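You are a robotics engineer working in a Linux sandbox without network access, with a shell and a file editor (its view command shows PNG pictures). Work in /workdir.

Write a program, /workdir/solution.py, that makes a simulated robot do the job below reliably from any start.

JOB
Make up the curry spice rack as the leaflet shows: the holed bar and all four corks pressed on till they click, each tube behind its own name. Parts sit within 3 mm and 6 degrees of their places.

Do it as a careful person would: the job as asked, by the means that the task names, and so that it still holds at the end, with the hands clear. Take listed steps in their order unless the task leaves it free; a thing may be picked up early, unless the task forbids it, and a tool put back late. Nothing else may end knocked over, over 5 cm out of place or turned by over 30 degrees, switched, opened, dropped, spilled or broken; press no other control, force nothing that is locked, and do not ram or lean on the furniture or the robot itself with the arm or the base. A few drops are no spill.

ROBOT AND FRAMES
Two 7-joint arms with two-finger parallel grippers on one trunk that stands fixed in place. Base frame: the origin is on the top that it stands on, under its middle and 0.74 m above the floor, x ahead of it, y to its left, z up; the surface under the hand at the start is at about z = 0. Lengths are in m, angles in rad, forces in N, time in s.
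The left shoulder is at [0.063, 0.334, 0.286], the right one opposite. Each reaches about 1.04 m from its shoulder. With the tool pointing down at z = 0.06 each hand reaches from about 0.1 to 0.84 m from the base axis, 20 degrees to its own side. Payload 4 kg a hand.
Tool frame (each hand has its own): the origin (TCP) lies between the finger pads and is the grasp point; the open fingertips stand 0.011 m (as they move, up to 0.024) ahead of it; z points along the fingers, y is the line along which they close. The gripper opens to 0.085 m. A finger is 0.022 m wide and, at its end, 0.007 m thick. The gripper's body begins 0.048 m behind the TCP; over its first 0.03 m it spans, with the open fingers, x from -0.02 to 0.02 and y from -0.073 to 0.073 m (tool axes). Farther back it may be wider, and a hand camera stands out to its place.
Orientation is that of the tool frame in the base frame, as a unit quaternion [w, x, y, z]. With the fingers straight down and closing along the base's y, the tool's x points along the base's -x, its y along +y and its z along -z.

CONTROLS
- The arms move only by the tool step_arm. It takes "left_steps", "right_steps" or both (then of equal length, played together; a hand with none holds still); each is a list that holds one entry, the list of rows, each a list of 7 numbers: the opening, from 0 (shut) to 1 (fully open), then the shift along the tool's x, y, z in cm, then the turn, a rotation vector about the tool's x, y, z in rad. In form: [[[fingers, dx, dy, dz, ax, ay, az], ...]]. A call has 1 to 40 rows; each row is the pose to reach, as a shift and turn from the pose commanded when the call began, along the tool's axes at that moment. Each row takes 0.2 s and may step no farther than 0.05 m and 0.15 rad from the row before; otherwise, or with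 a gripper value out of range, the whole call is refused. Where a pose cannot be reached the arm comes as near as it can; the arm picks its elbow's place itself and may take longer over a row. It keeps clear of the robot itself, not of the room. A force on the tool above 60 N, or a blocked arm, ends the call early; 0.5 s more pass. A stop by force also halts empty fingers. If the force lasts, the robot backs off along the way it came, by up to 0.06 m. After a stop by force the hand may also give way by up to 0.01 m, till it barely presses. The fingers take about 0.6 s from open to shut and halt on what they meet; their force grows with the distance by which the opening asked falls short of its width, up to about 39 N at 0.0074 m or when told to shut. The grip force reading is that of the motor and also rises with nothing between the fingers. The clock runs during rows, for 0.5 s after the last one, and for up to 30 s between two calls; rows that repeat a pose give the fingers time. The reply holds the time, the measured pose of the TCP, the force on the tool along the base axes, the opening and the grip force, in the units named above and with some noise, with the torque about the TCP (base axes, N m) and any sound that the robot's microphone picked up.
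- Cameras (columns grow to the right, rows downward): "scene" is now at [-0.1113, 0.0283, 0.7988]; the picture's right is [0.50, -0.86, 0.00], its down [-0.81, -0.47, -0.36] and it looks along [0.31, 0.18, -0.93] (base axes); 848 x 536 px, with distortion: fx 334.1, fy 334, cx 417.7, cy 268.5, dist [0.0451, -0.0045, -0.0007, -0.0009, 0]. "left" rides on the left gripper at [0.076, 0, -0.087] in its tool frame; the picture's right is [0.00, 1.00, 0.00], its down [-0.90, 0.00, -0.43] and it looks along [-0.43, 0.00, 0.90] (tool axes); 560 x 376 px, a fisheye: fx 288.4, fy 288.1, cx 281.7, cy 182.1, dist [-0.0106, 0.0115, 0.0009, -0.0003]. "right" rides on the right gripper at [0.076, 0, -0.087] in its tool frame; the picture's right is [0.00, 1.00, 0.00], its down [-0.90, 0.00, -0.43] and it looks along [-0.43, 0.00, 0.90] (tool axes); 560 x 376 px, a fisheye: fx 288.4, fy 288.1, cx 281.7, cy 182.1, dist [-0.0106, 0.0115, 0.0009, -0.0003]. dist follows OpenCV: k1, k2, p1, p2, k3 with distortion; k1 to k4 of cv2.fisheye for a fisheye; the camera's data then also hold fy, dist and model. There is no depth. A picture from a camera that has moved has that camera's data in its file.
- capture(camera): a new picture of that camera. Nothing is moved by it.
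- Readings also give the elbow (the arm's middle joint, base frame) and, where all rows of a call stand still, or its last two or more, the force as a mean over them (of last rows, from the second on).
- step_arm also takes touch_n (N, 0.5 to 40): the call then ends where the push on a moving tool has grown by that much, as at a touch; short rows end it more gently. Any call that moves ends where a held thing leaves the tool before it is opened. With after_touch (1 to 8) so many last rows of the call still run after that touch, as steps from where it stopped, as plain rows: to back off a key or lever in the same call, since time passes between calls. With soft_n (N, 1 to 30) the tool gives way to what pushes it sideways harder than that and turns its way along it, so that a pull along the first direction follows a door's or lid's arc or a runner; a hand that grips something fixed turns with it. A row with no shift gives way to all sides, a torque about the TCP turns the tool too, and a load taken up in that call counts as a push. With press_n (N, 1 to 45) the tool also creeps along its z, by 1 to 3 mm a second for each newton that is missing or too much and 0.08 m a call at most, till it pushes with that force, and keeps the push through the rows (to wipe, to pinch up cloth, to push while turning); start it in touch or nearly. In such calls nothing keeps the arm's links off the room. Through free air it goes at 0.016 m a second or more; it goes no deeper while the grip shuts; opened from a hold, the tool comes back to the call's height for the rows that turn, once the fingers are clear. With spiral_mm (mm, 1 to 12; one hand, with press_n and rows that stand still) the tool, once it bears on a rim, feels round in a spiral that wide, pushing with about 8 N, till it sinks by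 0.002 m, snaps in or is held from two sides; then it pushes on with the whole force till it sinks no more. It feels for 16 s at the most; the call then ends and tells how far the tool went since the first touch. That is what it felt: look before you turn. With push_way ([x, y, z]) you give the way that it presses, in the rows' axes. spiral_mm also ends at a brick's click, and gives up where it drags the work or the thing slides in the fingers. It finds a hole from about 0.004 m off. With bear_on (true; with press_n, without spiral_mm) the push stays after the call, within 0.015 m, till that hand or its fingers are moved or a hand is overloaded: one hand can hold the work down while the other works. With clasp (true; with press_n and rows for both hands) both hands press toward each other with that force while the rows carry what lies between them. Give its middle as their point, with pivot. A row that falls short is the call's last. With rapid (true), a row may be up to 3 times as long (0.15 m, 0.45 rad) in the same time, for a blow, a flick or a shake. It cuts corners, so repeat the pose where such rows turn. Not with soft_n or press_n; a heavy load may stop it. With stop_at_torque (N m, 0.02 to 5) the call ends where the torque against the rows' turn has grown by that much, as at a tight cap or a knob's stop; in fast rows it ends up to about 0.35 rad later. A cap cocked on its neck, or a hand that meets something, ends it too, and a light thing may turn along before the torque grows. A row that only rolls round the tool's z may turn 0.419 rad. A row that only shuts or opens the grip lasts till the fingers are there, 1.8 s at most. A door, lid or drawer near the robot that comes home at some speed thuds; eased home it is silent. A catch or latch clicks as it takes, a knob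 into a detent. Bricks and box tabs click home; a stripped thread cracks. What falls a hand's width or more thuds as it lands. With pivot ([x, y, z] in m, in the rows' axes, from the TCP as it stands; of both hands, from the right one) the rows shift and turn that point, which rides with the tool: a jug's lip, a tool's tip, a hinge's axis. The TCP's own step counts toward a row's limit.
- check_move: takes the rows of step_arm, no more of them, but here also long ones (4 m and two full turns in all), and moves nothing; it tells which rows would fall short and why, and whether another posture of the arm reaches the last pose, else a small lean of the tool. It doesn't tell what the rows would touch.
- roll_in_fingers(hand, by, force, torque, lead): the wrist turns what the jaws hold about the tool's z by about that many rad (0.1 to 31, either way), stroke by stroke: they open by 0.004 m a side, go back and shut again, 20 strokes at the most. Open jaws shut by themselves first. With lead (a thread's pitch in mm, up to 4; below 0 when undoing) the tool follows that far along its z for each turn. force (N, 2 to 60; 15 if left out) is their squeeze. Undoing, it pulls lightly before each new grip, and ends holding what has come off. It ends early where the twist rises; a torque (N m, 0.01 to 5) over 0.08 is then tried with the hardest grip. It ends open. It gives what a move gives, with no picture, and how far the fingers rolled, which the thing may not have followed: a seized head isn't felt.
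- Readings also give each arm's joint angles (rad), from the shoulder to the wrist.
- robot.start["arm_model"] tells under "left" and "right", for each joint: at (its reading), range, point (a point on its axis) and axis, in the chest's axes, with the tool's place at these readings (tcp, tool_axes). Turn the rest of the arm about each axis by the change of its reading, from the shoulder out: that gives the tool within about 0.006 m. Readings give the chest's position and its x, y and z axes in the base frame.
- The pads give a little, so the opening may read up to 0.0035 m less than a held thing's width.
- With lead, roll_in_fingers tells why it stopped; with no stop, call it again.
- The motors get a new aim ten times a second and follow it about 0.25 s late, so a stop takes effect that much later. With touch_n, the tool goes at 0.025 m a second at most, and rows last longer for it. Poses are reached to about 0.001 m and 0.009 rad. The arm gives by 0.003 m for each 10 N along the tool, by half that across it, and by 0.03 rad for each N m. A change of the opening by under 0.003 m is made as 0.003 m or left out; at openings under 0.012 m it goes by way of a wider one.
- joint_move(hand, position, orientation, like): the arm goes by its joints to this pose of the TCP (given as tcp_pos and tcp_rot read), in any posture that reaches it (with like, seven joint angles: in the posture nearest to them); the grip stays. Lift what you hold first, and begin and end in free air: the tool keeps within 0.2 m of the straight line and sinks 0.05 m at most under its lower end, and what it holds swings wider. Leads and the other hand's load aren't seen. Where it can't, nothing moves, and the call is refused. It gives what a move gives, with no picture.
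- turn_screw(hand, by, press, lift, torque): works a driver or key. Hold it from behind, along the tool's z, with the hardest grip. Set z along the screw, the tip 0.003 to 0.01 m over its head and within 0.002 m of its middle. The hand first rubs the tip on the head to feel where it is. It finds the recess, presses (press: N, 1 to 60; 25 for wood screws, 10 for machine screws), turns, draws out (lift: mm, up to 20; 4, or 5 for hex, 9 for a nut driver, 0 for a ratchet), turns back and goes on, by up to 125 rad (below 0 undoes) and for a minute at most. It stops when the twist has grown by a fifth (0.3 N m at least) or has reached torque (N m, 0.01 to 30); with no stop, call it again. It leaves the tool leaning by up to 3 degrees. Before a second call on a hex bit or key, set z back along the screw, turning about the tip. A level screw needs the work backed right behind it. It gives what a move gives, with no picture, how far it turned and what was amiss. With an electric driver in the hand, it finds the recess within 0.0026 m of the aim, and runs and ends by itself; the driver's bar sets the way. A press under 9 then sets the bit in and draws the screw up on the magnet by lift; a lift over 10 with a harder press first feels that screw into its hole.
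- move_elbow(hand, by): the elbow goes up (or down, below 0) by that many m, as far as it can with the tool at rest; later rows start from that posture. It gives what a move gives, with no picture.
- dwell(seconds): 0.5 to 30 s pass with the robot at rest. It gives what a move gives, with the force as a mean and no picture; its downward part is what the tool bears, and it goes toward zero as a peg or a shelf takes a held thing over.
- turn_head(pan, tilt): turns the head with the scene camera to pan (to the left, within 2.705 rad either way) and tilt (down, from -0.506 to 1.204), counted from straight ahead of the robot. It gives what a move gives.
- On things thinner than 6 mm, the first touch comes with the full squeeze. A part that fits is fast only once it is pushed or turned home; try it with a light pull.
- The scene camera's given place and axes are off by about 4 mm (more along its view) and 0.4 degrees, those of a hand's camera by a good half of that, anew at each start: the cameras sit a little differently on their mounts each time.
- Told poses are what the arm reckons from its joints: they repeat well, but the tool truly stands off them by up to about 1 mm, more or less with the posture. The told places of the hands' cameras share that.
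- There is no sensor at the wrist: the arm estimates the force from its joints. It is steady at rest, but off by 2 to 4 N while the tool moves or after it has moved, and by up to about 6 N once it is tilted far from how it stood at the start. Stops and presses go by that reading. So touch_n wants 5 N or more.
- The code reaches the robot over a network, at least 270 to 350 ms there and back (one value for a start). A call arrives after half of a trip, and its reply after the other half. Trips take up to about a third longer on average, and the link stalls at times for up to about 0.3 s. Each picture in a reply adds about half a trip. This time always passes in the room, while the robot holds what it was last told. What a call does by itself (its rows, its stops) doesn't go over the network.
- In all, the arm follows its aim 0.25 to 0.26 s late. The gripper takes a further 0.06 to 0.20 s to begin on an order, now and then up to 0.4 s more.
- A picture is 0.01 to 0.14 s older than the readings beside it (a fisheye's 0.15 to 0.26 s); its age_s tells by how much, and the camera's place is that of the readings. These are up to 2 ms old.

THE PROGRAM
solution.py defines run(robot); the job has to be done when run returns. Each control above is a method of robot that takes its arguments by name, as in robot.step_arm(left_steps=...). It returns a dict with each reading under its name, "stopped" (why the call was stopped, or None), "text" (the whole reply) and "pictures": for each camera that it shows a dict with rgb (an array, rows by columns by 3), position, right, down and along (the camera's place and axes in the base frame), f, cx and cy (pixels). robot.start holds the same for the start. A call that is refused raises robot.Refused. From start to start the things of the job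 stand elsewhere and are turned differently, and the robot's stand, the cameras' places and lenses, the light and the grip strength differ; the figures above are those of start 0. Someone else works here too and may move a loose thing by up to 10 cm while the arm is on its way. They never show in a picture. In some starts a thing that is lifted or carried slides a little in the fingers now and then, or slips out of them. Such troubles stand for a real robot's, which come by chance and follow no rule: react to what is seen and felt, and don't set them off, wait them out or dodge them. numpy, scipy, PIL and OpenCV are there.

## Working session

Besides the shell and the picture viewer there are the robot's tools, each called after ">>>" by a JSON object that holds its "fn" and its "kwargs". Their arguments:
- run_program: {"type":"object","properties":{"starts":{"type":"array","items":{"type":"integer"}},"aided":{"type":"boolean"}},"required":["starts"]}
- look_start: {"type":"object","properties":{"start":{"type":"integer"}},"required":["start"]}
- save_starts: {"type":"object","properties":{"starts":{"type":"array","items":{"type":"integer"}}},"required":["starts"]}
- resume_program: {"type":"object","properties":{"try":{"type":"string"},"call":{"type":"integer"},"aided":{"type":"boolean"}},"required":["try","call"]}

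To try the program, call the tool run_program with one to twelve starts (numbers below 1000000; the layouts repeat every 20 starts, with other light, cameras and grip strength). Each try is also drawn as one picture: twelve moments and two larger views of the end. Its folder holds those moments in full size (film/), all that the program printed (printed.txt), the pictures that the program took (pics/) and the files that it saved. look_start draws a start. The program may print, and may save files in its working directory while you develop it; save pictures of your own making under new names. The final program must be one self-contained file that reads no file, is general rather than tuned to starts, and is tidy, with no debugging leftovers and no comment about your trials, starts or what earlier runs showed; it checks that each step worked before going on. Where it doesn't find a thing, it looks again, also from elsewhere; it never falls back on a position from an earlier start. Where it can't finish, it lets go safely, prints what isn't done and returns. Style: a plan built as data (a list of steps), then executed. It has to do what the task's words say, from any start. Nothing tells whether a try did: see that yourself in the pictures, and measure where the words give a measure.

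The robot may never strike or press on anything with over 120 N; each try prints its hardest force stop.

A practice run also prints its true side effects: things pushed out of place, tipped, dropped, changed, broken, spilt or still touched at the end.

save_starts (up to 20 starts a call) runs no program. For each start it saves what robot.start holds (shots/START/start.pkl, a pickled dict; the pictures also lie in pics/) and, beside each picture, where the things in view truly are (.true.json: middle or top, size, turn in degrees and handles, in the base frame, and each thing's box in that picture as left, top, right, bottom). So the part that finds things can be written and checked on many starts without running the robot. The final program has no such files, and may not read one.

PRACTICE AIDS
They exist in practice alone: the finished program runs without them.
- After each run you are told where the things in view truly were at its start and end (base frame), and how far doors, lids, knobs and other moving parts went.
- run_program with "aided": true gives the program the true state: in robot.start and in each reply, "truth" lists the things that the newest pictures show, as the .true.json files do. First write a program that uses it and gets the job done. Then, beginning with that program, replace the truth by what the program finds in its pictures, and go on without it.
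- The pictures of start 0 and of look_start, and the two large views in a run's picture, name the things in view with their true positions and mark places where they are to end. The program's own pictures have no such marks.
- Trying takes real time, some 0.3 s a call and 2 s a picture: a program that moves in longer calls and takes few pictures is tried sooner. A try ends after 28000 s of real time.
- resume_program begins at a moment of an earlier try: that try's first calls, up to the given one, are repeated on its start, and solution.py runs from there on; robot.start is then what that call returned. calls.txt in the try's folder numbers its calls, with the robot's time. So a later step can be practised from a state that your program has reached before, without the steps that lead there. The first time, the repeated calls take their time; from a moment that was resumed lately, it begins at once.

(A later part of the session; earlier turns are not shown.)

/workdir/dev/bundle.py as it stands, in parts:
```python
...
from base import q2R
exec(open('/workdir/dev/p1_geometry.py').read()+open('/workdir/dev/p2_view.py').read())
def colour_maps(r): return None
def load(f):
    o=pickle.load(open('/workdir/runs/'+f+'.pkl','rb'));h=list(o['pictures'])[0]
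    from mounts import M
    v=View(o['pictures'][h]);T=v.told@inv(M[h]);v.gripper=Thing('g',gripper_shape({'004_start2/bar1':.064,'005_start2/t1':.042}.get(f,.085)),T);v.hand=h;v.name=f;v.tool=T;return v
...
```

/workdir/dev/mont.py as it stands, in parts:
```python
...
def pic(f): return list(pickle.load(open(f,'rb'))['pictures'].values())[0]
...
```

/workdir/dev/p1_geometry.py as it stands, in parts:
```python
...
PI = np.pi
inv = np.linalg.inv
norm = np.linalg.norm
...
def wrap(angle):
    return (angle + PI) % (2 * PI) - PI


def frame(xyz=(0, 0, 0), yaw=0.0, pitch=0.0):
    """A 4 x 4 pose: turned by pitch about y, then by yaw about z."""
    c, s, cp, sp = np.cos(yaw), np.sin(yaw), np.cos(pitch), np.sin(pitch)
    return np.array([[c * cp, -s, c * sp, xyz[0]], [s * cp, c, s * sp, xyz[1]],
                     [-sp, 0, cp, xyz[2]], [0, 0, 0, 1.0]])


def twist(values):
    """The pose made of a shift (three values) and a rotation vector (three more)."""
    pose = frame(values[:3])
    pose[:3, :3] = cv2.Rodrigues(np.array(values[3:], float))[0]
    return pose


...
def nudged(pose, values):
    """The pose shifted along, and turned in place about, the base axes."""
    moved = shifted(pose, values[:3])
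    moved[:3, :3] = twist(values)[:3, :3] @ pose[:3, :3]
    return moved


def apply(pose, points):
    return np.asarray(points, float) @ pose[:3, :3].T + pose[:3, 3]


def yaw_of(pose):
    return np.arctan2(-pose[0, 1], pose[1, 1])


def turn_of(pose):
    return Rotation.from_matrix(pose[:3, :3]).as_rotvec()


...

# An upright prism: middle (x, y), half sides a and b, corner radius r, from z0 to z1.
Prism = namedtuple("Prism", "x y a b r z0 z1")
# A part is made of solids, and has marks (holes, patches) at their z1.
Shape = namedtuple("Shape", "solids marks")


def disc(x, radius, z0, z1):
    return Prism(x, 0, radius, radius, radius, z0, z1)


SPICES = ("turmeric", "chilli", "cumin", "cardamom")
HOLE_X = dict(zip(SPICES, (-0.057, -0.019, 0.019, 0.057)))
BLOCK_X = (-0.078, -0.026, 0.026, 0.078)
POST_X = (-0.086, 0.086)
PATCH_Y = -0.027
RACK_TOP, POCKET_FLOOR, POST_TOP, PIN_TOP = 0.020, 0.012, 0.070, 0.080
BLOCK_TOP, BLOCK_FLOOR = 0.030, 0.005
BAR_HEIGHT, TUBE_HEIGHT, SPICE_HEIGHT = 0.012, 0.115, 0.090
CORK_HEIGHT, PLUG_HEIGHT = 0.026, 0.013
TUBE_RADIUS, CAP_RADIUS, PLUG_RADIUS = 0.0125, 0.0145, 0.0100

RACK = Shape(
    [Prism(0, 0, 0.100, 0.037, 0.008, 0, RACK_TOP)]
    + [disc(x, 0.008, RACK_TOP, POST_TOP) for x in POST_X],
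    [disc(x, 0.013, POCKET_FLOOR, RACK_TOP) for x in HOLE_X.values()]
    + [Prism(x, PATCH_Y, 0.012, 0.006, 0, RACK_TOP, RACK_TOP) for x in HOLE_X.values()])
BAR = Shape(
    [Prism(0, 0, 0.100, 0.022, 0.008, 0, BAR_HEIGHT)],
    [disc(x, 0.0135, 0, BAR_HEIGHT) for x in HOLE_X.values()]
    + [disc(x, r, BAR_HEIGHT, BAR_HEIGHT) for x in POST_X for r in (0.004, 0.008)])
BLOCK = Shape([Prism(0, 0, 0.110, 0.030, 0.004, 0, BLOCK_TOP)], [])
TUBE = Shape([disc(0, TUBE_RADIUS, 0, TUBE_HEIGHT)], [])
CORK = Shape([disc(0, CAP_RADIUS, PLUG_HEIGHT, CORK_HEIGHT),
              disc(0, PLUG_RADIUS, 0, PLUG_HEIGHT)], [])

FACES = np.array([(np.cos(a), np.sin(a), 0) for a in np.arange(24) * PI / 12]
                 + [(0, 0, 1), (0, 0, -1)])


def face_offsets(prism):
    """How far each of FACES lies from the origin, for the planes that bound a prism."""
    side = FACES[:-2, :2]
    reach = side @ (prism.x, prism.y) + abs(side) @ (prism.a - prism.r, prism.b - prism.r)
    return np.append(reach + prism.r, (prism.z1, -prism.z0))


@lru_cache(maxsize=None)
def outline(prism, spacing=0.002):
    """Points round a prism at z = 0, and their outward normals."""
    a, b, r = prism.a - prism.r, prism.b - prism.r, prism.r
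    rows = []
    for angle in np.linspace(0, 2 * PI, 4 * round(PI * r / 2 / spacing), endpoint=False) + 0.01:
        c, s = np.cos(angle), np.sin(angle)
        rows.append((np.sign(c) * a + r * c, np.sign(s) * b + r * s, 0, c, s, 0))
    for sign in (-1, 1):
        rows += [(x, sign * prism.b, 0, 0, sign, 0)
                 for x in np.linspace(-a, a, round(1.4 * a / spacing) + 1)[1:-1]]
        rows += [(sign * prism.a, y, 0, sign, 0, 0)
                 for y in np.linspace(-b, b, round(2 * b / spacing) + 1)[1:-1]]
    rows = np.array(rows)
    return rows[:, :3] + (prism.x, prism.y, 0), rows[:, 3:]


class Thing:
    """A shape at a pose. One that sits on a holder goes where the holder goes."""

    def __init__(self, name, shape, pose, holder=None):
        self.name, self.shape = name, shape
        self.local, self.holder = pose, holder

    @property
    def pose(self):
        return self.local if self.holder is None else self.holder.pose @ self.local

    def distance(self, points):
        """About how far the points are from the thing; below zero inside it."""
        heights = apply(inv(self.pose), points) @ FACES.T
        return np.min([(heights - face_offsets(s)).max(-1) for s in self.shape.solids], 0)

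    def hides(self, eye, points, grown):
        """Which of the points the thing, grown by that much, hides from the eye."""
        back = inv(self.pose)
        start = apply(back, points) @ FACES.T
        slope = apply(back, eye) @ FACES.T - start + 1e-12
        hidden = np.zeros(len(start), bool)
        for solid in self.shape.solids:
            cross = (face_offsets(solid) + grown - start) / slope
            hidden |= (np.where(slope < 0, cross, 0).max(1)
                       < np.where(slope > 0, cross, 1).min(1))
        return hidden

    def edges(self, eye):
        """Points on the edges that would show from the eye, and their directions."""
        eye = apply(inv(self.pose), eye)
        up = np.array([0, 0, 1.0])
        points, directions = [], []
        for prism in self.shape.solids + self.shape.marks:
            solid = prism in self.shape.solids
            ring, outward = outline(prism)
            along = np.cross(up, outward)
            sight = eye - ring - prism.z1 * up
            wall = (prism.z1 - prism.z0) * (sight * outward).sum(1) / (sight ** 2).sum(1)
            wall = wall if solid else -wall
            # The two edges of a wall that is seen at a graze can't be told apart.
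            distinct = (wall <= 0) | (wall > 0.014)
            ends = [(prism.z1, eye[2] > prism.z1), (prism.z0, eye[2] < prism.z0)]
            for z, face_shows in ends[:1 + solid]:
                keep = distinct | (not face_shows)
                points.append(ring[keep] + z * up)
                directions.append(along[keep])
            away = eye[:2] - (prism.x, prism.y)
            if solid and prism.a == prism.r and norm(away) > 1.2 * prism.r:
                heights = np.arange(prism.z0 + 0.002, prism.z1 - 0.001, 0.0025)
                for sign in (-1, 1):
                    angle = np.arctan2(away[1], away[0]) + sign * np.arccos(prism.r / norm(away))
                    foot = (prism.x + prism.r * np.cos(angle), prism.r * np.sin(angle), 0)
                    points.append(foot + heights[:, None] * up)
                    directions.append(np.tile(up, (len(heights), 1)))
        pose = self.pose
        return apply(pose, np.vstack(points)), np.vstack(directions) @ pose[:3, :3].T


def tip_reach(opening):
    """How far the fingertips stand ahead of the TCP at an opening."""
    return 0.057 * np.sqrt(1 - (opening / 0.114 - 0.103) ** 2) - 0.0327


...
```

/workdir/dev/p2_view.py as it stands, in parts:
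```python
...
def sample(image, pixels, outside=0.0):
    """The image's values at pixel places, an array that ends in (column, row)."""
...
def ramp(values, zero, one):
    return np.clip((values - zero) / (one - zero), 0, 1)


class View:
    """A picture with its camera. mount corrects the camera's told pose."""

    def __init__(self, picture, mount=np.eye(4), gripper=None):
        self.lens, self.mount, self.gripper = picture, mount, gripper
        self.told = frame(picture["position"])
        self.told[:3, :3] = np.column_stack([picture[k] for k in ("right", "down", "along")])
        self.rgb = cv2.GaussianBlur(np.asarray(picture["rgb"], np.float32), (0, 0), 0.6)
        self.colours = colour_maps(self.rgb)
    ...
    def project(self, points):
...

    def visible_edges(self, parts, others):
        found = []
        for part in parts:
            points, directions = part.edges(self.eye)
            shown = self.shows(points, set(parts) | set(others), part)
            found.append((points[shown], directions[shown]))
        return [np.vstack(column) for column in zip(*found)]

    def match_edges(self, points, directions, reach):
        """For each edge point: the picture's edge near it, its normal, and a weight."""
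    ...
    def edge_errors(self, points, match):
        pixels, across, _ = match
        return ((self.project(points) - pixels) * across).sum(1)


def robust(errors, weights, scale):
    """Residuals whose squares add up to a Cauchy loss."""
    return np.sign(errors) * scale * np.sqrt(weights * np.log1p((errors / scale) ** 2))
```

View /tmp/a.png

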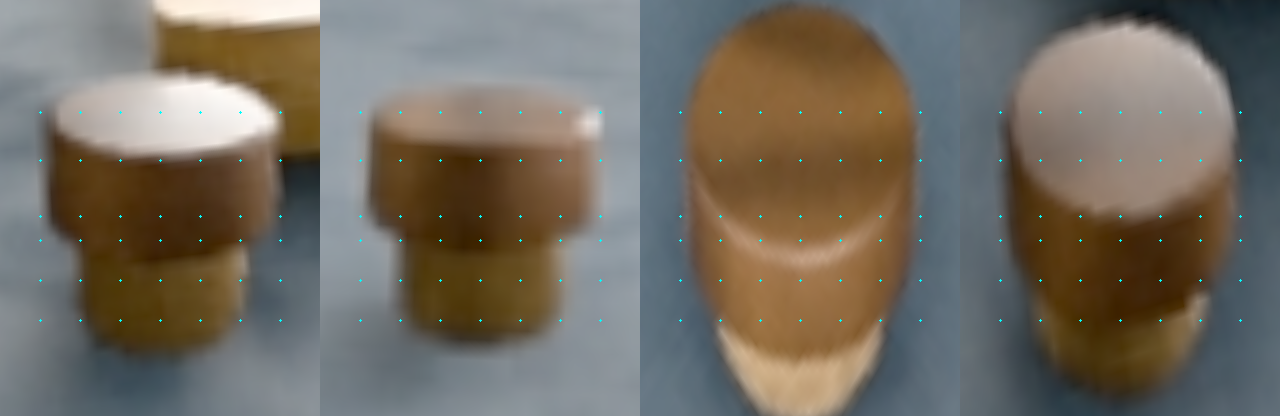

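```bash
cd /workdir && python3 - <<'E'
s=open('dev/p1_geometry.py').read()
a=s.index('# An upright prism');b=s.index('FACES = ')
s=s[:a]+'''# An upright prism: middle (x, y), half sides a and b, corner radius r, from z0 to z1.
# Its lower and upper edges are drawn in by bevel0 and bevel1.
Prism = namedtuple("Prism", "x y a b r z0 z1 bevel0 bevel1", defaults=(0, 0))
# Solids hide what is behind them, glass does not; marks (holes, patches) show at their z1.
# spots tells, by colour, points that have that colour.
Shape = namedtuple("Shape", "solids marks spots glass", defaults=([], {}, []))


def disc(x, radius, z0, z1, *bevels):
    return Prism(x, 0, radius, radius, radius, z0, z1, *bevels)


def grid(xs, ys, z):
    return [(x, y, z) for x in xs for y in ys]


def circle(radius, z, count=8):
    return [(radius * np.cos(a), radius * np.sin(a), z) for a in np.arange(count) * 2 * PI / count]


def border(a, b, z):
    return grid(np.linspace(-0.8, 0.8, 5) * a, (-b, b), z) + grid((-a, a), (-b / 3, 0, b / 3), z)


SPICES = ("turmeric", "chilli", "cumin", "cardamom")
HOLE_X = (-0.057, -0.019, 0.019, 0.057)
WEB_X = (-0.076, -0.038, 0, 0.038, 0.076)
POST_X = (-0.086, 0.086)
BLOCK_X = (-0.078, -0.026, 0.026, 0.078)
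PATCH_Y = -0.027
RACK_TOP, POCKET_FLOOR, POST_TOP, PIN_TOP = 0.022, 0.012, 0.070, 0.080
BLOCK_TOP, BLOCK_FLOOR = 0.030, 0.005
BAR_HEIGHT, TUBE_HEIGHT, SPICE_HEIGHT = 0.012, 0.115, 0.085
CORK_HEIGHT, PLUG_HEIGHT = 0.026, 0.013
BAR_WIDTH, TUBE_RADIUS, CAP_RADIUS, PLUG_RADIUS = 0.044, 0.0125, 0.0144, 0.0104
LEAFLET_LEAN, LEAFLET_LENGTH = 0.47, 0.297

RACK = Shape(
    [Prism(0, 0, 0.100, 0.037, 0.008, 0, RACK_TOP)]
    + [disc(x, 0.0075, RACK_TOP, POST_TOP) for x in POST_X],
    [disc(x, 0.0133, POCKET_FLOOR, RACK_TOP) for x in HOLE_X]
    + [Prism(x, PATCH_Y, 0.012, 0.006, 0, RACK_TOP, RACK_TOP) for x in HOLE_X],
    {"pine": grid(WEB_X + (-0.094, 0.094), (-0.029, -0.015, 0.015, 0.029), RACK_TOP),
     "brown": grid(HOLE_X, (-0.004, 0.004), RACK_TOP),
     "table": border(0.115, 0.052, 0.012),
     **{spice: grid((x - 0.005, x + 0.005), (PATCH_Y,), RACK_TOP)
        for spice, x in zip(SPICES, HOLE_X)}})
BAR = Shape(
    [Prism(0, 0, 0.100, BAR_WIDTH / 2, 0.0085, 0, BAR_HEIGHT, 0.0002, 0.0002)],
    [disc(x, 0.0134, 0, BAR_HEIGHT) for x in HOLE_X]
    + [disc(x, r, BAR_HEIGHT, BAR_HEIGHT) for x in POST_X for r in (0.0038, 0.0078)],
    {"brown": grid(WEB_X + (-0.094, 0.094), (-0.015, 0.015), BAR_HEIGHT),
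     "shade": grid(HOLE_X, (-0.003, 0.003), BAR_HEIGHT / 2),
     "table": border(0.110, 0.032, BAR_HEIGHT / 2)})
BLOCK = Shape(
    [Prism(0, 0, 0.1103, 0.0301, 0.004, 0, BLOCK_TOP)], [],
    {"pale": border(0.102, 0.022, BLOCK_TOP), "table": border(0.126, 0.046, 0.018)})
TUBES = {spice: Shape(
    [disc(0, TUBE_RADIUS, 0, SPICE_HEIGHT, 0.001, 0.001)], [],
    {spice: [(0, 0, z) for z in (0.008, 0.02, 0.03, 0.04, 0.05, SPICE_HEIGHT)]},
    [disc(0, TUBE_RADIUS, SPICE_HEIGHT, TUBE_HEIGHT, 0.001, 0.0003)]) for spice in SPICES}
CORK = Shape(
    [disc(0, CAP_RADIUS, PLUG_HEIGHT, CORK_HEIGHT, 0.0002, 0.0008),
     disc(0, PLUG_RADIUS, 0, PLUG_HEIGHT, 0.0012)], [],
    {"brown": circle(0.008, 0.020) + circle(0.003, 0.020, 3), "table": circle(0.024, 0.016, 12)})
TIN = Shape(
    [disc(0, 0.047, 0, 0.120)], [],
    {"white": circle(0.033, 0.120), "pale": circle(0.035, 0.030) + circle(0.035, 0.075),
     "table": [(x, y, z) for x, y, z in circle(0.060, 0, 16) if x < -0.03]})
# The leaflet is a sheet in its y-z plane that leans back by LEAFLET_LEAN.
LEAFLET = Shape(
    [Prism(0.004, 0, 0.004, 0.212, 0, 0, LEAFLET_LENGTH)], [],
    {"white": grid((0,), np.linspace(-0.2, 0.2, 7), 0.008)
     + [(0, y, z) for y in (-0.202, 0.202) for z in (0.08, 0.16, 0.24)],
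     "dim": [(0, y, z) for y in (-0.22, 0.22) for z in (0.008, 0.08, 0.16)],
     "table": grid((0,), np.linspace(-0.2, 0.2, 7), -0.010)})
ARM_FOOT = Shape([disc(0, 0.055, 0, 0.34)])
CAMERA_STAND = Shape([disc(0, 0.052, 0, 0.05), Prism(-0.03, 0, 0.09, 0.03, 0, 0.05, 0.13),
                      Prism(-0.04, 0, 0.055, 0.022, 0, 0.13, 0.5)])

'''+s[b:]
a=s.index('class Thing:');b=s.index('def tip_reach')
s=s[:a]+'''class Thing:
    """A shape at a pose. One that sits on a holder goes where the holder goes."""

    def __init__(self, name, shape, pose, holder=None):
        self.name, self.shape = name, shape
        self.local, self.holder = pose, holder

    @property
    def pose(self):
        return self.local if self.holder is None else self.holder.pose @ self.local

    @property
    def place(self):
        return self.pose[:3, 3]

    def hulls(self, spacing=0.005):
        """For each of its prisms, points on the two ends and half way up."""
        return [apply(self.pose, np.vstack([outline(prism, spacing)[0] + (0, 0, z)
                                            for z in np.linspace(prism.z0, prism.z1, 3)]))
                for prism in self.shape.solids + self.shape.glass]

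    def distance(self, points):
        """About how far the nearest of the points is from the thing; below zero inside it."""
        heights = apply(inv(self.pose), points) @ FACES.T
        return min((heights - face_offsets(prism)).max(-1).min()
                   for prism in self.shape.solids + self.shape.glass)

    def hides(self, eye, points, grown):
        """Which of the points the thing, grown by that much, hides from the eye."""
        back = inv(self.pose)
        start = apply(back, points) @ FACES.T
        slope = apply(back, eye) @ FACES.T - start + 1e-12
        hidden = np.zeros(len(start), bool)
        for solid in self.shape.solids:
            cross = (face_offsets(solid) + grown - start) / slope
            hidden |= (np.where(slope < 0, cross, 0).max(1, initial=0)
                       < np.where(slope > 0, cross, 1).min(1, initial=1))
        return hidden

    def edges(self, eye):
        """Points on the edges that would show from the eye, and their directions."""
        pose, up = self.pose, np.array([0, 0, 1.0])
        eye = apply(inv(pose), eye)
        points, directions = [], []
        for prism in self.shape.solids + self.shape.glass + self.shape.marks:
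            solid = prism not in self.shape.marks
            ring, outward = outline(prism)
            sight = eye - ring - prism.z1 * up
            wall = (prism.z1 - prism.z0) * (sight * outward).sum(1) / (sight ** 2).sum(1)
            wall = wall if solid else -wall
            # Of a wall that is seen at a graze, only the outer edge can be told.
            distinct = (wall <= 0) | (wall > 0.014)
            ends = [(prism.z1, prism.bevel1, eye[2] > prism.z1)]
            if prism in self.shape.solids:
                ends.append((prism.z0, prism.bevel0, eye[2] < prism.z0))
            for z, bevel, face_shows in ends:
                keep = distinct | (not face_shows)
                points.append((ring - bevel * outward + z * up)[keep])
                directions.append(np.cross(up, outward)[keep])
            away = eye[:2] - (prism.x, prism.y)
            if solid and prism.a == prism.r and norm(away) > 1.2 * prism.r:
                heights = np.arange(prism.z0 + 0.003, prism.z1 - 0.001, 0.0025)
                for sign in (-1, 1):
                    angle = np.arctan2(away[1], away[0]) + sign * np.arccos(prism.r / norm(away))
                    foot = (prism.x + prism.r * np.cos(angle), prism.r * np.sin(angle), 0)
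                    points.append(foot + heights[:, None] * up)
                    directions.append(np.tile(up, (len(heights), 1)))
        return apply(pose, np.vstack(points)), np.vstack(directions) @ pose[:3, :3].T


'''+s[b:]
s=s.replace('''4 * round(PI * r / 2 / spacing), endpoint=False) + 0.01:
''','''4 * count, endpoint=False) + PI / 4 / count:
''').replace('''    rows = []
    for angle''','''    count = max(1, round(PI * r / 2 / spacing))
    rows = []
    for angle''').replace('def face_offsets','@lru_cache(maxsize=None)\ndef face_offsets')
open('dev/p1_geometry.py','w').write(s)
s=open('dev/p2_view.py').read()
s=s.replace('class View:','''def colour_maps(rgb):
    """For each colour, how well each pixel has it. The blue table top is the reference."""
    red, green, blue = np.moveaxis(np.log(rgb + 8), -1, 0)
    warmth, tint, light = red - blue, green - (red + blue) / 2, green
    lit = (rgb[..., 2] > 50) & (abs(tint) < 0.12)
    table = lit & (warmth < np.percentile(warmth[lit], 10) + 0.18)
    warmth, tint, light = (v - np.median(v[table]) for v in (warmth, tint, light))
    wooden = ramp(warmth, 0.45, 0.80)
    white = ramp(light, 0.35, 0.60) * ramp(warmth, 0.85, 0.65)
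    brown = wooden * ramp(light, 0.25, -0.05) * ramp(abs(tint - 0.1 * warmth), 0.40, 0.28)
    return {
        "table": ramp(warmth, 0.32, 0.18) * ramp(light, -1.8, -1.3),
        "pine": wooden * ramp(light, -0.35, 0.0) * ramp(abs(tint), 0.40, 0.25),
        "brown": brown,
        "shade": ramp(light, -0.9, -1.5),
        "pale": ramp(warmth, 0.14, 0.26) * ramp(warmth, 0.85, 0.65) * ramp(light, -0.7, -0.4),
        "white": white,
        "dim": 1 - white,
        "turmeric": wooden * ramp(tint, 0.10, 0.25) * ramp(light, -0.45, -0.15)
        * ramp(tint - 0.38 * warmth, 0.04, -0.04),
        "chilli": ramp(warmth, 0.4, 0.7) * ramp(tint, -0.05, -0.18),
        "cumin": brown,
        "cardamom": ramp(tint, 0.10, 0.22) * ramp(tint - 0.33 * warmth, -0.05, 0.05)}


class View:''')
s=s.replace('''    def visible_edges(self''','''    def covered(self, things):
        """A mask of the pixels that the things or the gripper take up."""
        height, width = self.rgb.shape[:2]
        mask = np.ones((height, width), np.uint8)
        cv2.circle(mask, (width // 2, height // 2), int(0.44 * np.hypot(width, height)), 0, -1)
        for thing in list(things) + ([self.gripper] if self.gripper else []):
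            for hull in thing.hulls():
                hull = hull[hull[:, 2] < self.eye[2]]
                if len(hull):
                    pixels = np.clip(self.project(hull), -9999, 9999).round().astype(np.int32)
                    cv2.fillConvexPoly(mask, cv2.convexHull(pixels), 1)
        return cv2.dilate(mask, np.ones((3, 3))) > 0

    def visible_edges(self''')
s+='''def spots_of(parts):
    """The coloured points of a thing (the first part) and of what sits on it, by colour."""
    spots = {}
    for part in parts:
        for colour, points in part.shape.spots.items():
            if part is parts[0] or colour not in ("table", "shade"):
                spots.setdefault(colour, []).append(apply(part.pose, points))
    return {colour: np.vstack(points) for colour, points in spots.items()}


def search(view, parts, others, area, turns, count=1):
    """The poses in an area (low and high corner) where the colours suit a thing best.

    Gives (score, pose) pairs, the best first; turns count from the thing's present yaw.
    """
    root = parts[0]
    home = root.local
    cell = float(np.clip(view.eye[2] / 250, 0.0015, 0.003))
    spots = {colour: points - (*home[:2, 3], 0) for colour, points in spots_of(parts).items()}
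    pad = int(max(norm(points[:, :2], axis=1).max() for points in spots.values()) / cell) + 2
    low, high = np.array(area, float)
    nx, ny = ((high - low) / cell).astype(int) + 1
    ground = np.zeros((nx + 2 * pad, ny + 2 * pad, 3))
    ground[..., :2] = low + (np.moveaxis(np.indices(ground.shape[:2]), 0, -1) - pad) * cell
    covered = view.covered(others)

    @lru_cache(maxsize=None)
    def pixels(z):
        return view.project(ground + (0, 0, z))

    @lru_cache(maxsize=None)
    def layer(colour, z):
        unseen = 0.75 if colour in ("table", "dim") else 0.3
        return sample(np.where(covered, np.float32(unseen), view.colours[colour]),
                      pixels(z), unseen)

    scores = []
    for turn in turns:
        score = np.zeros((nx, ny), np.float32)
        for colour, points in spots.items():
            turned = apply(frame(yaw=turn), points)
            cells = (turned[:, :2] / cell).round().astype(int) + pad
            total = sum(layer(colour, round(z, 3))[i:i + nx, j:j + ny]
                        for (i, j), z in zip(cells, turned[:, 2]))
            score += min(len(points), 8) * np.log(0.1 + 0.9 * total / len(points))
        scores.append(cv2.blur(np.exp(score / sum(min(len(p), 8) for p in spots.values())), (3, 3)))
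    scores = np.array(scores)
    places = ground[pad:-pad, pad:-pad]
    found = []
    for _ in range(count):
        k, i, j = np.unravel_index(scores.argmax(), scores.shape)
        near = norm(places - places[i, j], axis=2) < 0.024
        middle = places[near & (scores[k] >= scores[k, i, j] - 0.02)].mean(0)
        found.append((scores[k, i, j],
                      nudged(home, (*(middle[:2] - home[:2, 3]), 0, 0, 0, turns[k]))))
        scores[:, near] = 0
    return found


def fit(view, parts, others, freedom, pivot=None, reaches=(6, 4, 3, 2)):
    """Moves a thing (the first part) till its edges lie on the picture's.

    freedom tells how far it may well be off: three shifts, and three turns about the
    pivot, in its holder's axes. Gives the share of its edges that are met.
    """
    root, freedom = parts[0], np.array(freedom, float)
    start, free = root.local, freedom > 0
    middle = frame(start[:3, 3] if pivot is None else pivot)
    rest = inv(middle) @ start
    state = np.zeros(free.sum())

    def put(values):
        move = np.zeros(6)
        move[free] = values * freedom[free]
        root.local = middle @ twist(move) @ rest

    for reach in reaches:
        points, directions = view.visible_edges(parts, others)
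        if len(points) < 16:
            return 0.0
        match = view.match_edges(points, directions, reach)
        own = apply(inv(root.pose), points)

        def residuals(values):
            put(values)
            errors = view.edge_errors(apply(root.pose, own), match)
            return np.append(robust(errors, match[2], reach / 4), values)

        state = least_squares(residuals, state, method="lm", ftol=1e-4, max_nfev=100).x
        put(state)
    errors = view.edge_errors(apply(root.pose, own), match)
    return float(np.mean((abs(errors) < 0.9) * (match[2] > 0)))


'''
open('dev/p2_view.py','w').write(s)
E
cat > dev/t_scene.py <<'E'
import sys,pickle,json,time; sys.path.append('/workdir/dev')
exec(open('/workdir/dev/p1_geometry.py').read()+open('/workdir/dev/p2_view.py').read())
ims=[]
for s in list(range(10))+['x']:
    if s=='x': v=View(pickle.load(open('/workdir/runs/004_start2/scene.pkl','rb'))['pictures']['scene']);s=2
    else: v=View(pickle.load(open(f'/workdir/shots/{s}/start.pkl','rb'))['pictures']['scene'])
    TR=json.load(open(f'/workdir/shots/{s}/pics/000_scene.true.json'))['things']
    W=[Thing('f',ARM_FOOT,frame((.06,y,0))) for y in(-.33,.33)]+[Thing('s',CAMERA_STAND,frame())]
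    A=((-.1,-.6),(.7,.6));t0=time.time();out=[]
    for n,sh,turns,cnt,p in[('leaflet',LEAFLET,np.arange(-.4,.41,.04),1,LEAFLET_LEAN),('rack',RACK,np.arange(72)*PI/36,1,0),('block',BLOCK,np.arange(36)*PI/36,1,0),('bar',BAR,np.arange(36)*PI/36,1,0),('cork',CORK,[0],5,0),('tin',TIN,[0],1,0),('tin',TIN,[0],1,0),('tin',TIN,[0],1,0)]:
        t=Thing(n,sh,frame(pitch=p))
        R=search(v,[t],W,A,turns,cnt+(cnt==1))
        for sc,P in R[:cnt]:
            t=Thing(n,sh,P);q=fit(v,[t],W,(.01,.01,0,0,0,.1*(len(turns)>1)),reaches=(3,2,2))
            c=apply(t.pose,(0,0,0)) if n!='leaflet' else t.place+.0965*np.array([np.cos(yaw_of(P)),np.sin(yaw_of(P)),0])
            b=min([x for x in TR if n in x['name']],key=lambda x:norm(c[:2]-x['centre'][:2]))
            e=(c[:2]-b['centre'][:2])*1000
            out.append(f"{n[:3]} {sc:.2f} q{q:.2f} {e[0]:.0f},{e[1]:.0f}"+(f",{np.degrees(wrap(yaw_of(t.pose)-np.radians(b['yaw']))):.0f}" if len(turns)>1 else ''))
            if sc>.55:W.append(t)
            if n=='block': W+=[Thing('t',TUBES['cumin'],frame((x,0,.005)),t) for x in BLOCK_X]
    print(s,f'{time.time()-t0:.1f}s',' | '.join(out))
    im=v.lens['rgb'].copy();m=v.covered(W).astype(np.uint8);cv2.drawContours(im,cv2.findContours(m,cv2.RETR_LIST,1)[0],-1,(255,0,255),1);ims.append(im)
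cv2.imwrite('/tmp/a.png',np.hstack([ims[9],ims[10]])[:,:,::-1])
E
python3 dev/t_scene.py
```

```text
0 1.2s lea 0.98 q0.66 -7,6,90 | rac 0.98 q0.95 -6,4,-0 | blo 0.84 q0.50 298,-169,-155 | bar 0.84 q0.93 -7,2,-1 | cor 0.98 q0.93 -8,4 | cor 0.98 q0.87 -7,4 | cor 0.97 q1.00 -9,2 | cor 0.97 q0.91 -8,4 | cor 0.69 q0.41 313,180 | tin 0.93 q0.16 -195,-365 | tin 0.92 q0.04 -214,60 | tin 0.90 q0.23 -100,-52
1 1.0s lea 0.97 q0.70 18,5,90 | rac 0.94 q0.89 13,3,-0 | blo 0.91 q0.92 14,2,180 | bar 0.98 q0.97 14,4,-0 | cor 0.99 q1.00 12,3 | cor 0.98 q0.94 14,4 | cor 0.97 q1.00 14,5 | cor 0.95 q1.00 13,5 | cor 0.75 q0.54 -31,-703 | tin 0.97 q0.55 13,-1 | tin 0.84 q0.59 13,3 | tin 0.82 q0.26 -419,-200
2 1.0s lea 0.97 q0.59 8,7,90 | rac 0.88 q0.91 3,5,-0 | blo 0.89 q0.81 2,2,180 | bar 0.95 q0.96 4,11,0 | cor 0.99 q1.00 2,8 | cor 0.99 q0.96 1,5 | cor 0.94 q0.94 5,9 | cor 0.93 q0.89 4,7 | cor 0.75 q0.48 82,-592 | tin 0.96 q0.62 3,0 | tin 0.93 q0.69 3,1 | tin 0.92 q0.10 -378,-18
3 1.0s lea 0.99 q0.51 13,8,90 | rac 0.92 q0.90 9,7,-0 | blo 0.88 q0.75 8,6,180 | bar 0.98 q0.98 8,10,180 | cor 1.00 q1.00 7,7 | cor 1.00 q0.98 6,8 | cor 0.95 q1.00 10,9 | cor 0.72 q0.93 8,8 | cor 0.61 q0.19 -223,-638 | tin 0.95 q0.49 14,4 | tin 0.95 q0.61 8,8 | tin 0.87 q0.10 -412,220
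4 1.0s lea 0.97 q0.66 2,-5,90 | rac 0.62 q0.86 0,2,-1 | blo 0.95 q0.92 -1,3,180 | bar 0.98 q0.98 1,2,179 | cor 0.99 q1.00 1,2 | cor 0.99 q0.96 -0,3 | cor 0.97 q0.72 1,3 | cor 0.96 q0.94 -1,1 | cor 0.59 q0.63 -2,-287 | tin 0.95 q0.62 -5,6 | tin 0.94 q0.22 -202,-74 | tin 0.93 q0.24 -88,-69
5 1.0s lea 0.96 q0.69 10,5,90 | rac 0.88 q0.91 7,-1,1 | blo 0.95 q0.90 6,-1,-180 | bar 0.94 q0.98 6,-1,-180 | cor 0.97 q0.96 6,-1 | cor 0.93 q0.96 5,-1 | cor 0.92 q0.81 6,-1 | cor 0.70 q0.45 -117,-623 | cor 0.68 q0.30 99,-623 | tin 0.96 q0.60 8,-119 | tin 0.90 q0.52 12,-2 | tin 0.82 q0.58 11,116
6 1.0s lea 0.98 q0.77 -5,-0,90 | rac 0.94 q0.90 -5,3,-1 | blo 0.94 q0.93 -7,5,179 | bar 0.96 q0.97 -3,1,180 | cor 1.00 q1.00 -2,3 | cor 0.99 q1.00 -2,3 | cor 0.98 q0.87 -4,2 | cor 0.97 q0.94 -3,2 | cor 0.59 q0.44 76,-682 | tin 0.95 q0.42 -10,3 | tin 0.91 q0.47 -13,1 | tin 0.84 q0.50 2,115
7 1.0s lea 0.97 q0.71 -1,-4,90 | rac 0.76 q0.89 -3,0,0 | blo 0.87 q0.48 368,712,-147 | bar 0.96 q0.98 -3,0,180 | cor 1.00 q1.00 -3,1 | cor 0.99 q1.00 -3,1 | cor 0.98 q0.91 -4,0 | cor 0.75 q0.81 91,-436 | cor 0.62 q0.52 397,281 | tin 0.99 q0.65 -6,4 | tin 0.95 q0.57 -8,-7 | tin 0.94 q0.15 -305,265
8 1.0s lea 0.99 q0.53 3,2,91 | rac 0.94 q0.88 -1,2,0 | blo 0.90 q0.42 230,-171,170 | bar 0.98 q1.00 -1,5,-180 | cor 0.99 q0.98 -2,3 | cor 0.99 q1.00 -0,2 | cor 0.98 q0.98 1,2 | cor 0.98 q0.93 1,1 | cor 0.58 q0.68 293,-216 | tin 0.84 q0.01 -415,218 | tin 0.84 q0.12 -301,215 | tin 0.71 q0.51 7,124
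9 1.1s lea 0.99 q0.53 13,5,90 | rac 0.99 q0.95 8,4,-0 | blo 0.93 q0.90 6,1,179 | bar 0.98 q0.99 9,4,180 | cor 1.00 q1.00 7,3 | cor 0.98 q0.89 9,3 | cor 0.75 q0.39 107,-500 | cor 0.65 q0.24 -138,-500 | cor 0.64 q0.17 -178,-499 | tin 0.89 q0.47 10,-3 | tin 0.80 q0.59 9,0 | tin 0.77 q0.49 14,120
2 1.0s lea 0.98 q0.54 13,4,90 | rac 0.92 q0.91 8,6,-0 | blo 0.90 q0.82 12,-7,180 | bar 0.95 q0.97 9,11,0 | cor 0.98 q0.98 6,8 | cor 0.94 q0.98 9,9 | cor 0.94 q1.00 5,7 | cor 0.92 q0.96 9,8 | cor 0.59 q0.50 321,-360 | tin 0.97 q0.67 8,-2 | tin 0.93 q0.73 9,-0 | tin 0.85 q0.57 13,12
```

View /tmp/a.png

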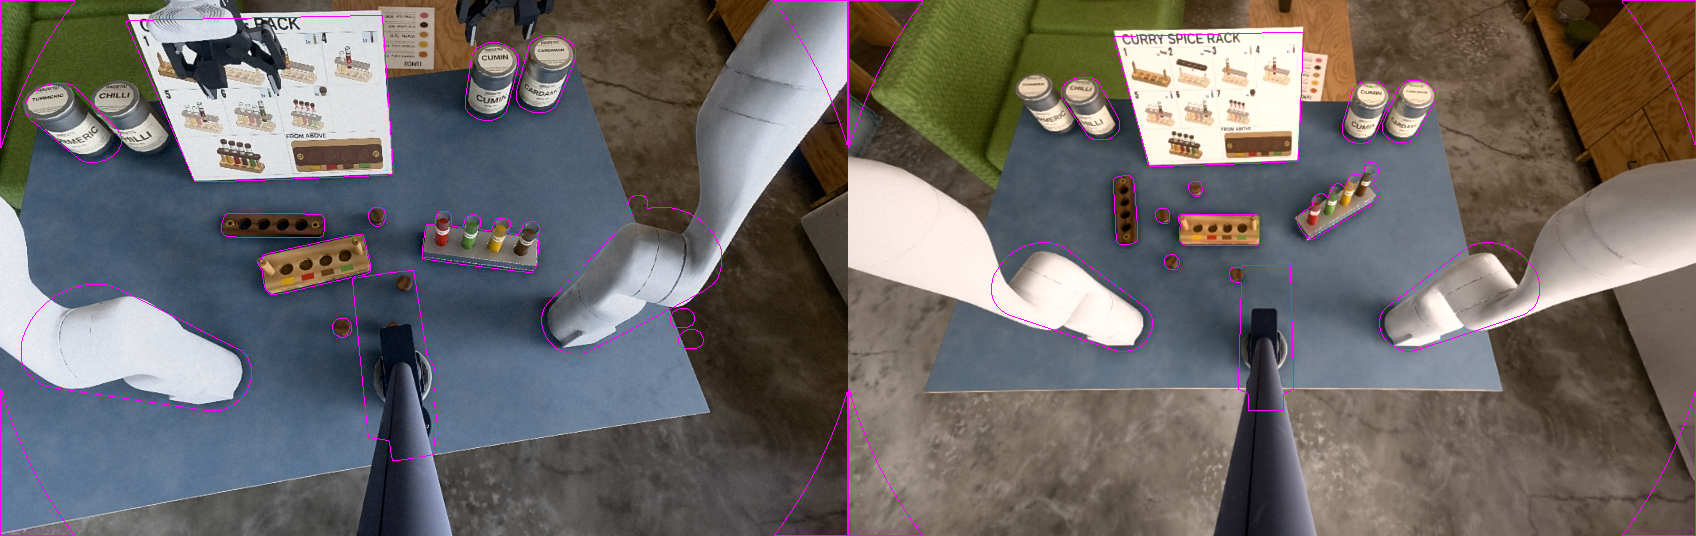

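```bash
cd /workdir && cat > /tmp/t.py <<'E'
import sys,pickle,json,time; sys.path.append('/workdir/dev')
exec(open('/workdir/dev/p1_geometry.py').read()+open('/workdir/dev/p2_view.py').read())
from mont import pic,plane
S=View(pic('/workdir/runs/004_start2/scene.pkl'));A=View(pic('/workdir/runs/004_start2/stand1.pkl'));B=View(pic('/workdir/runs/004_start2/stand0.pkl'))
def on(v,px,fix,val):
    return least_squares(lambda p:np.append(v.project(p)-px,1e4*(p[fix]-val)),[0,0,.1]).x.round(3)
print('front mid',on(A,(316.5,104.5),1,0),'post base',on(A,(374,79),1,0),'post up',on(A,(559,92),1,0),'corners',on(A,(323,124),2,.11),on(A,(310,85),2,.11))
print('disc',on(B,(559-279,375-203),2,0),on(B,(559-245,375-192),2,0))
print('scene post',on(S,(415,338),2,.115))
# leaflet lean
for s in (2,4,7):
    v=View(pickle.load(open(f'/workdir/shots/{s}/start.pkl','rb'))['pictures']['scene']) if s!=2 else S
    t=Thing('l',LEAFLET,frame(pitch=LEAFLET_LEAN));t.local=search(v,[t],[],((.2,-.5),(.8,.5)),np.arange(-.4,.41,.04))[0][1]
    print(fit(v,[t],[],(.02,.02,0,0,.2,.1)),t.place,turn_of(t.pose))
# spice height
x=pickle.load(open('/tmp/x.pkl','rb'))
for f in('005_start2/t0','005_start2/t1','003_start2/tubes0','003_start2/tubes1'):
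    v=View(pic(f'/workdir/runs/{f}.pkl'),twist(x[6:12]))
    for p in((.381,-.208),(.409,-.252)):
        best=[]
        for z in np.arange(.08,.1,.0005):
            for r in(.0105,.011,.0115,.012):
                P,N=outline(disc(0,r,0,0));P=P+(*p,z);a=sample(v.rgb,v.project(P+N*.0005))-sample(v.rgb,v.project(P-N*.0005))
                best.append((np.sqrt(norm(a,axis=1)).mean().round(2),z.round(4),r))
        print(f,*max(best))
E
python3 /tmp/t.py
```

```text
front mid [ 0.076 -0.     0.088] post base [-0.001 -0.     0.077] post up [-0.062  0.     0.294] corners [0.078 0.018 0.11 ] [ 0.074 -0.027  0.11 ]
disc [ 0.051  0.003 -0.   ] [ 0.025 -0.046  0.   ]
scene post [0.011 0.005 0.115]
0.5916149068322981 [0.53841735 0.11950336 0.        ] [-0.00994256  0.55650953  0.04906161]
0.9471228615863142 [0.38888353 0.00910519 0.        ] [-0.00420053  0.69454855  0.01754434]
0.7732919254658385 [ 0.47905724 -0.14229239  0.        ] [ 0.01151018  0.50150498 -0.0508186 ]
005_start2/t0 5.71 0.0945 0.012
005_start2/t0 6.44 0.1 0.0115
005_start2/t1 5.96 0.0945 0.012
005_start2/t1 6.72 0.0985 0.011
003_start2/tubes0 5.98 0.094 0.012
003_start2/tubes0 6.4 0.092 0.0115
003_start2/tubes1 5.04 0.093 0.012
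003_start2/tubes1 6.16 0.093 0.012
```

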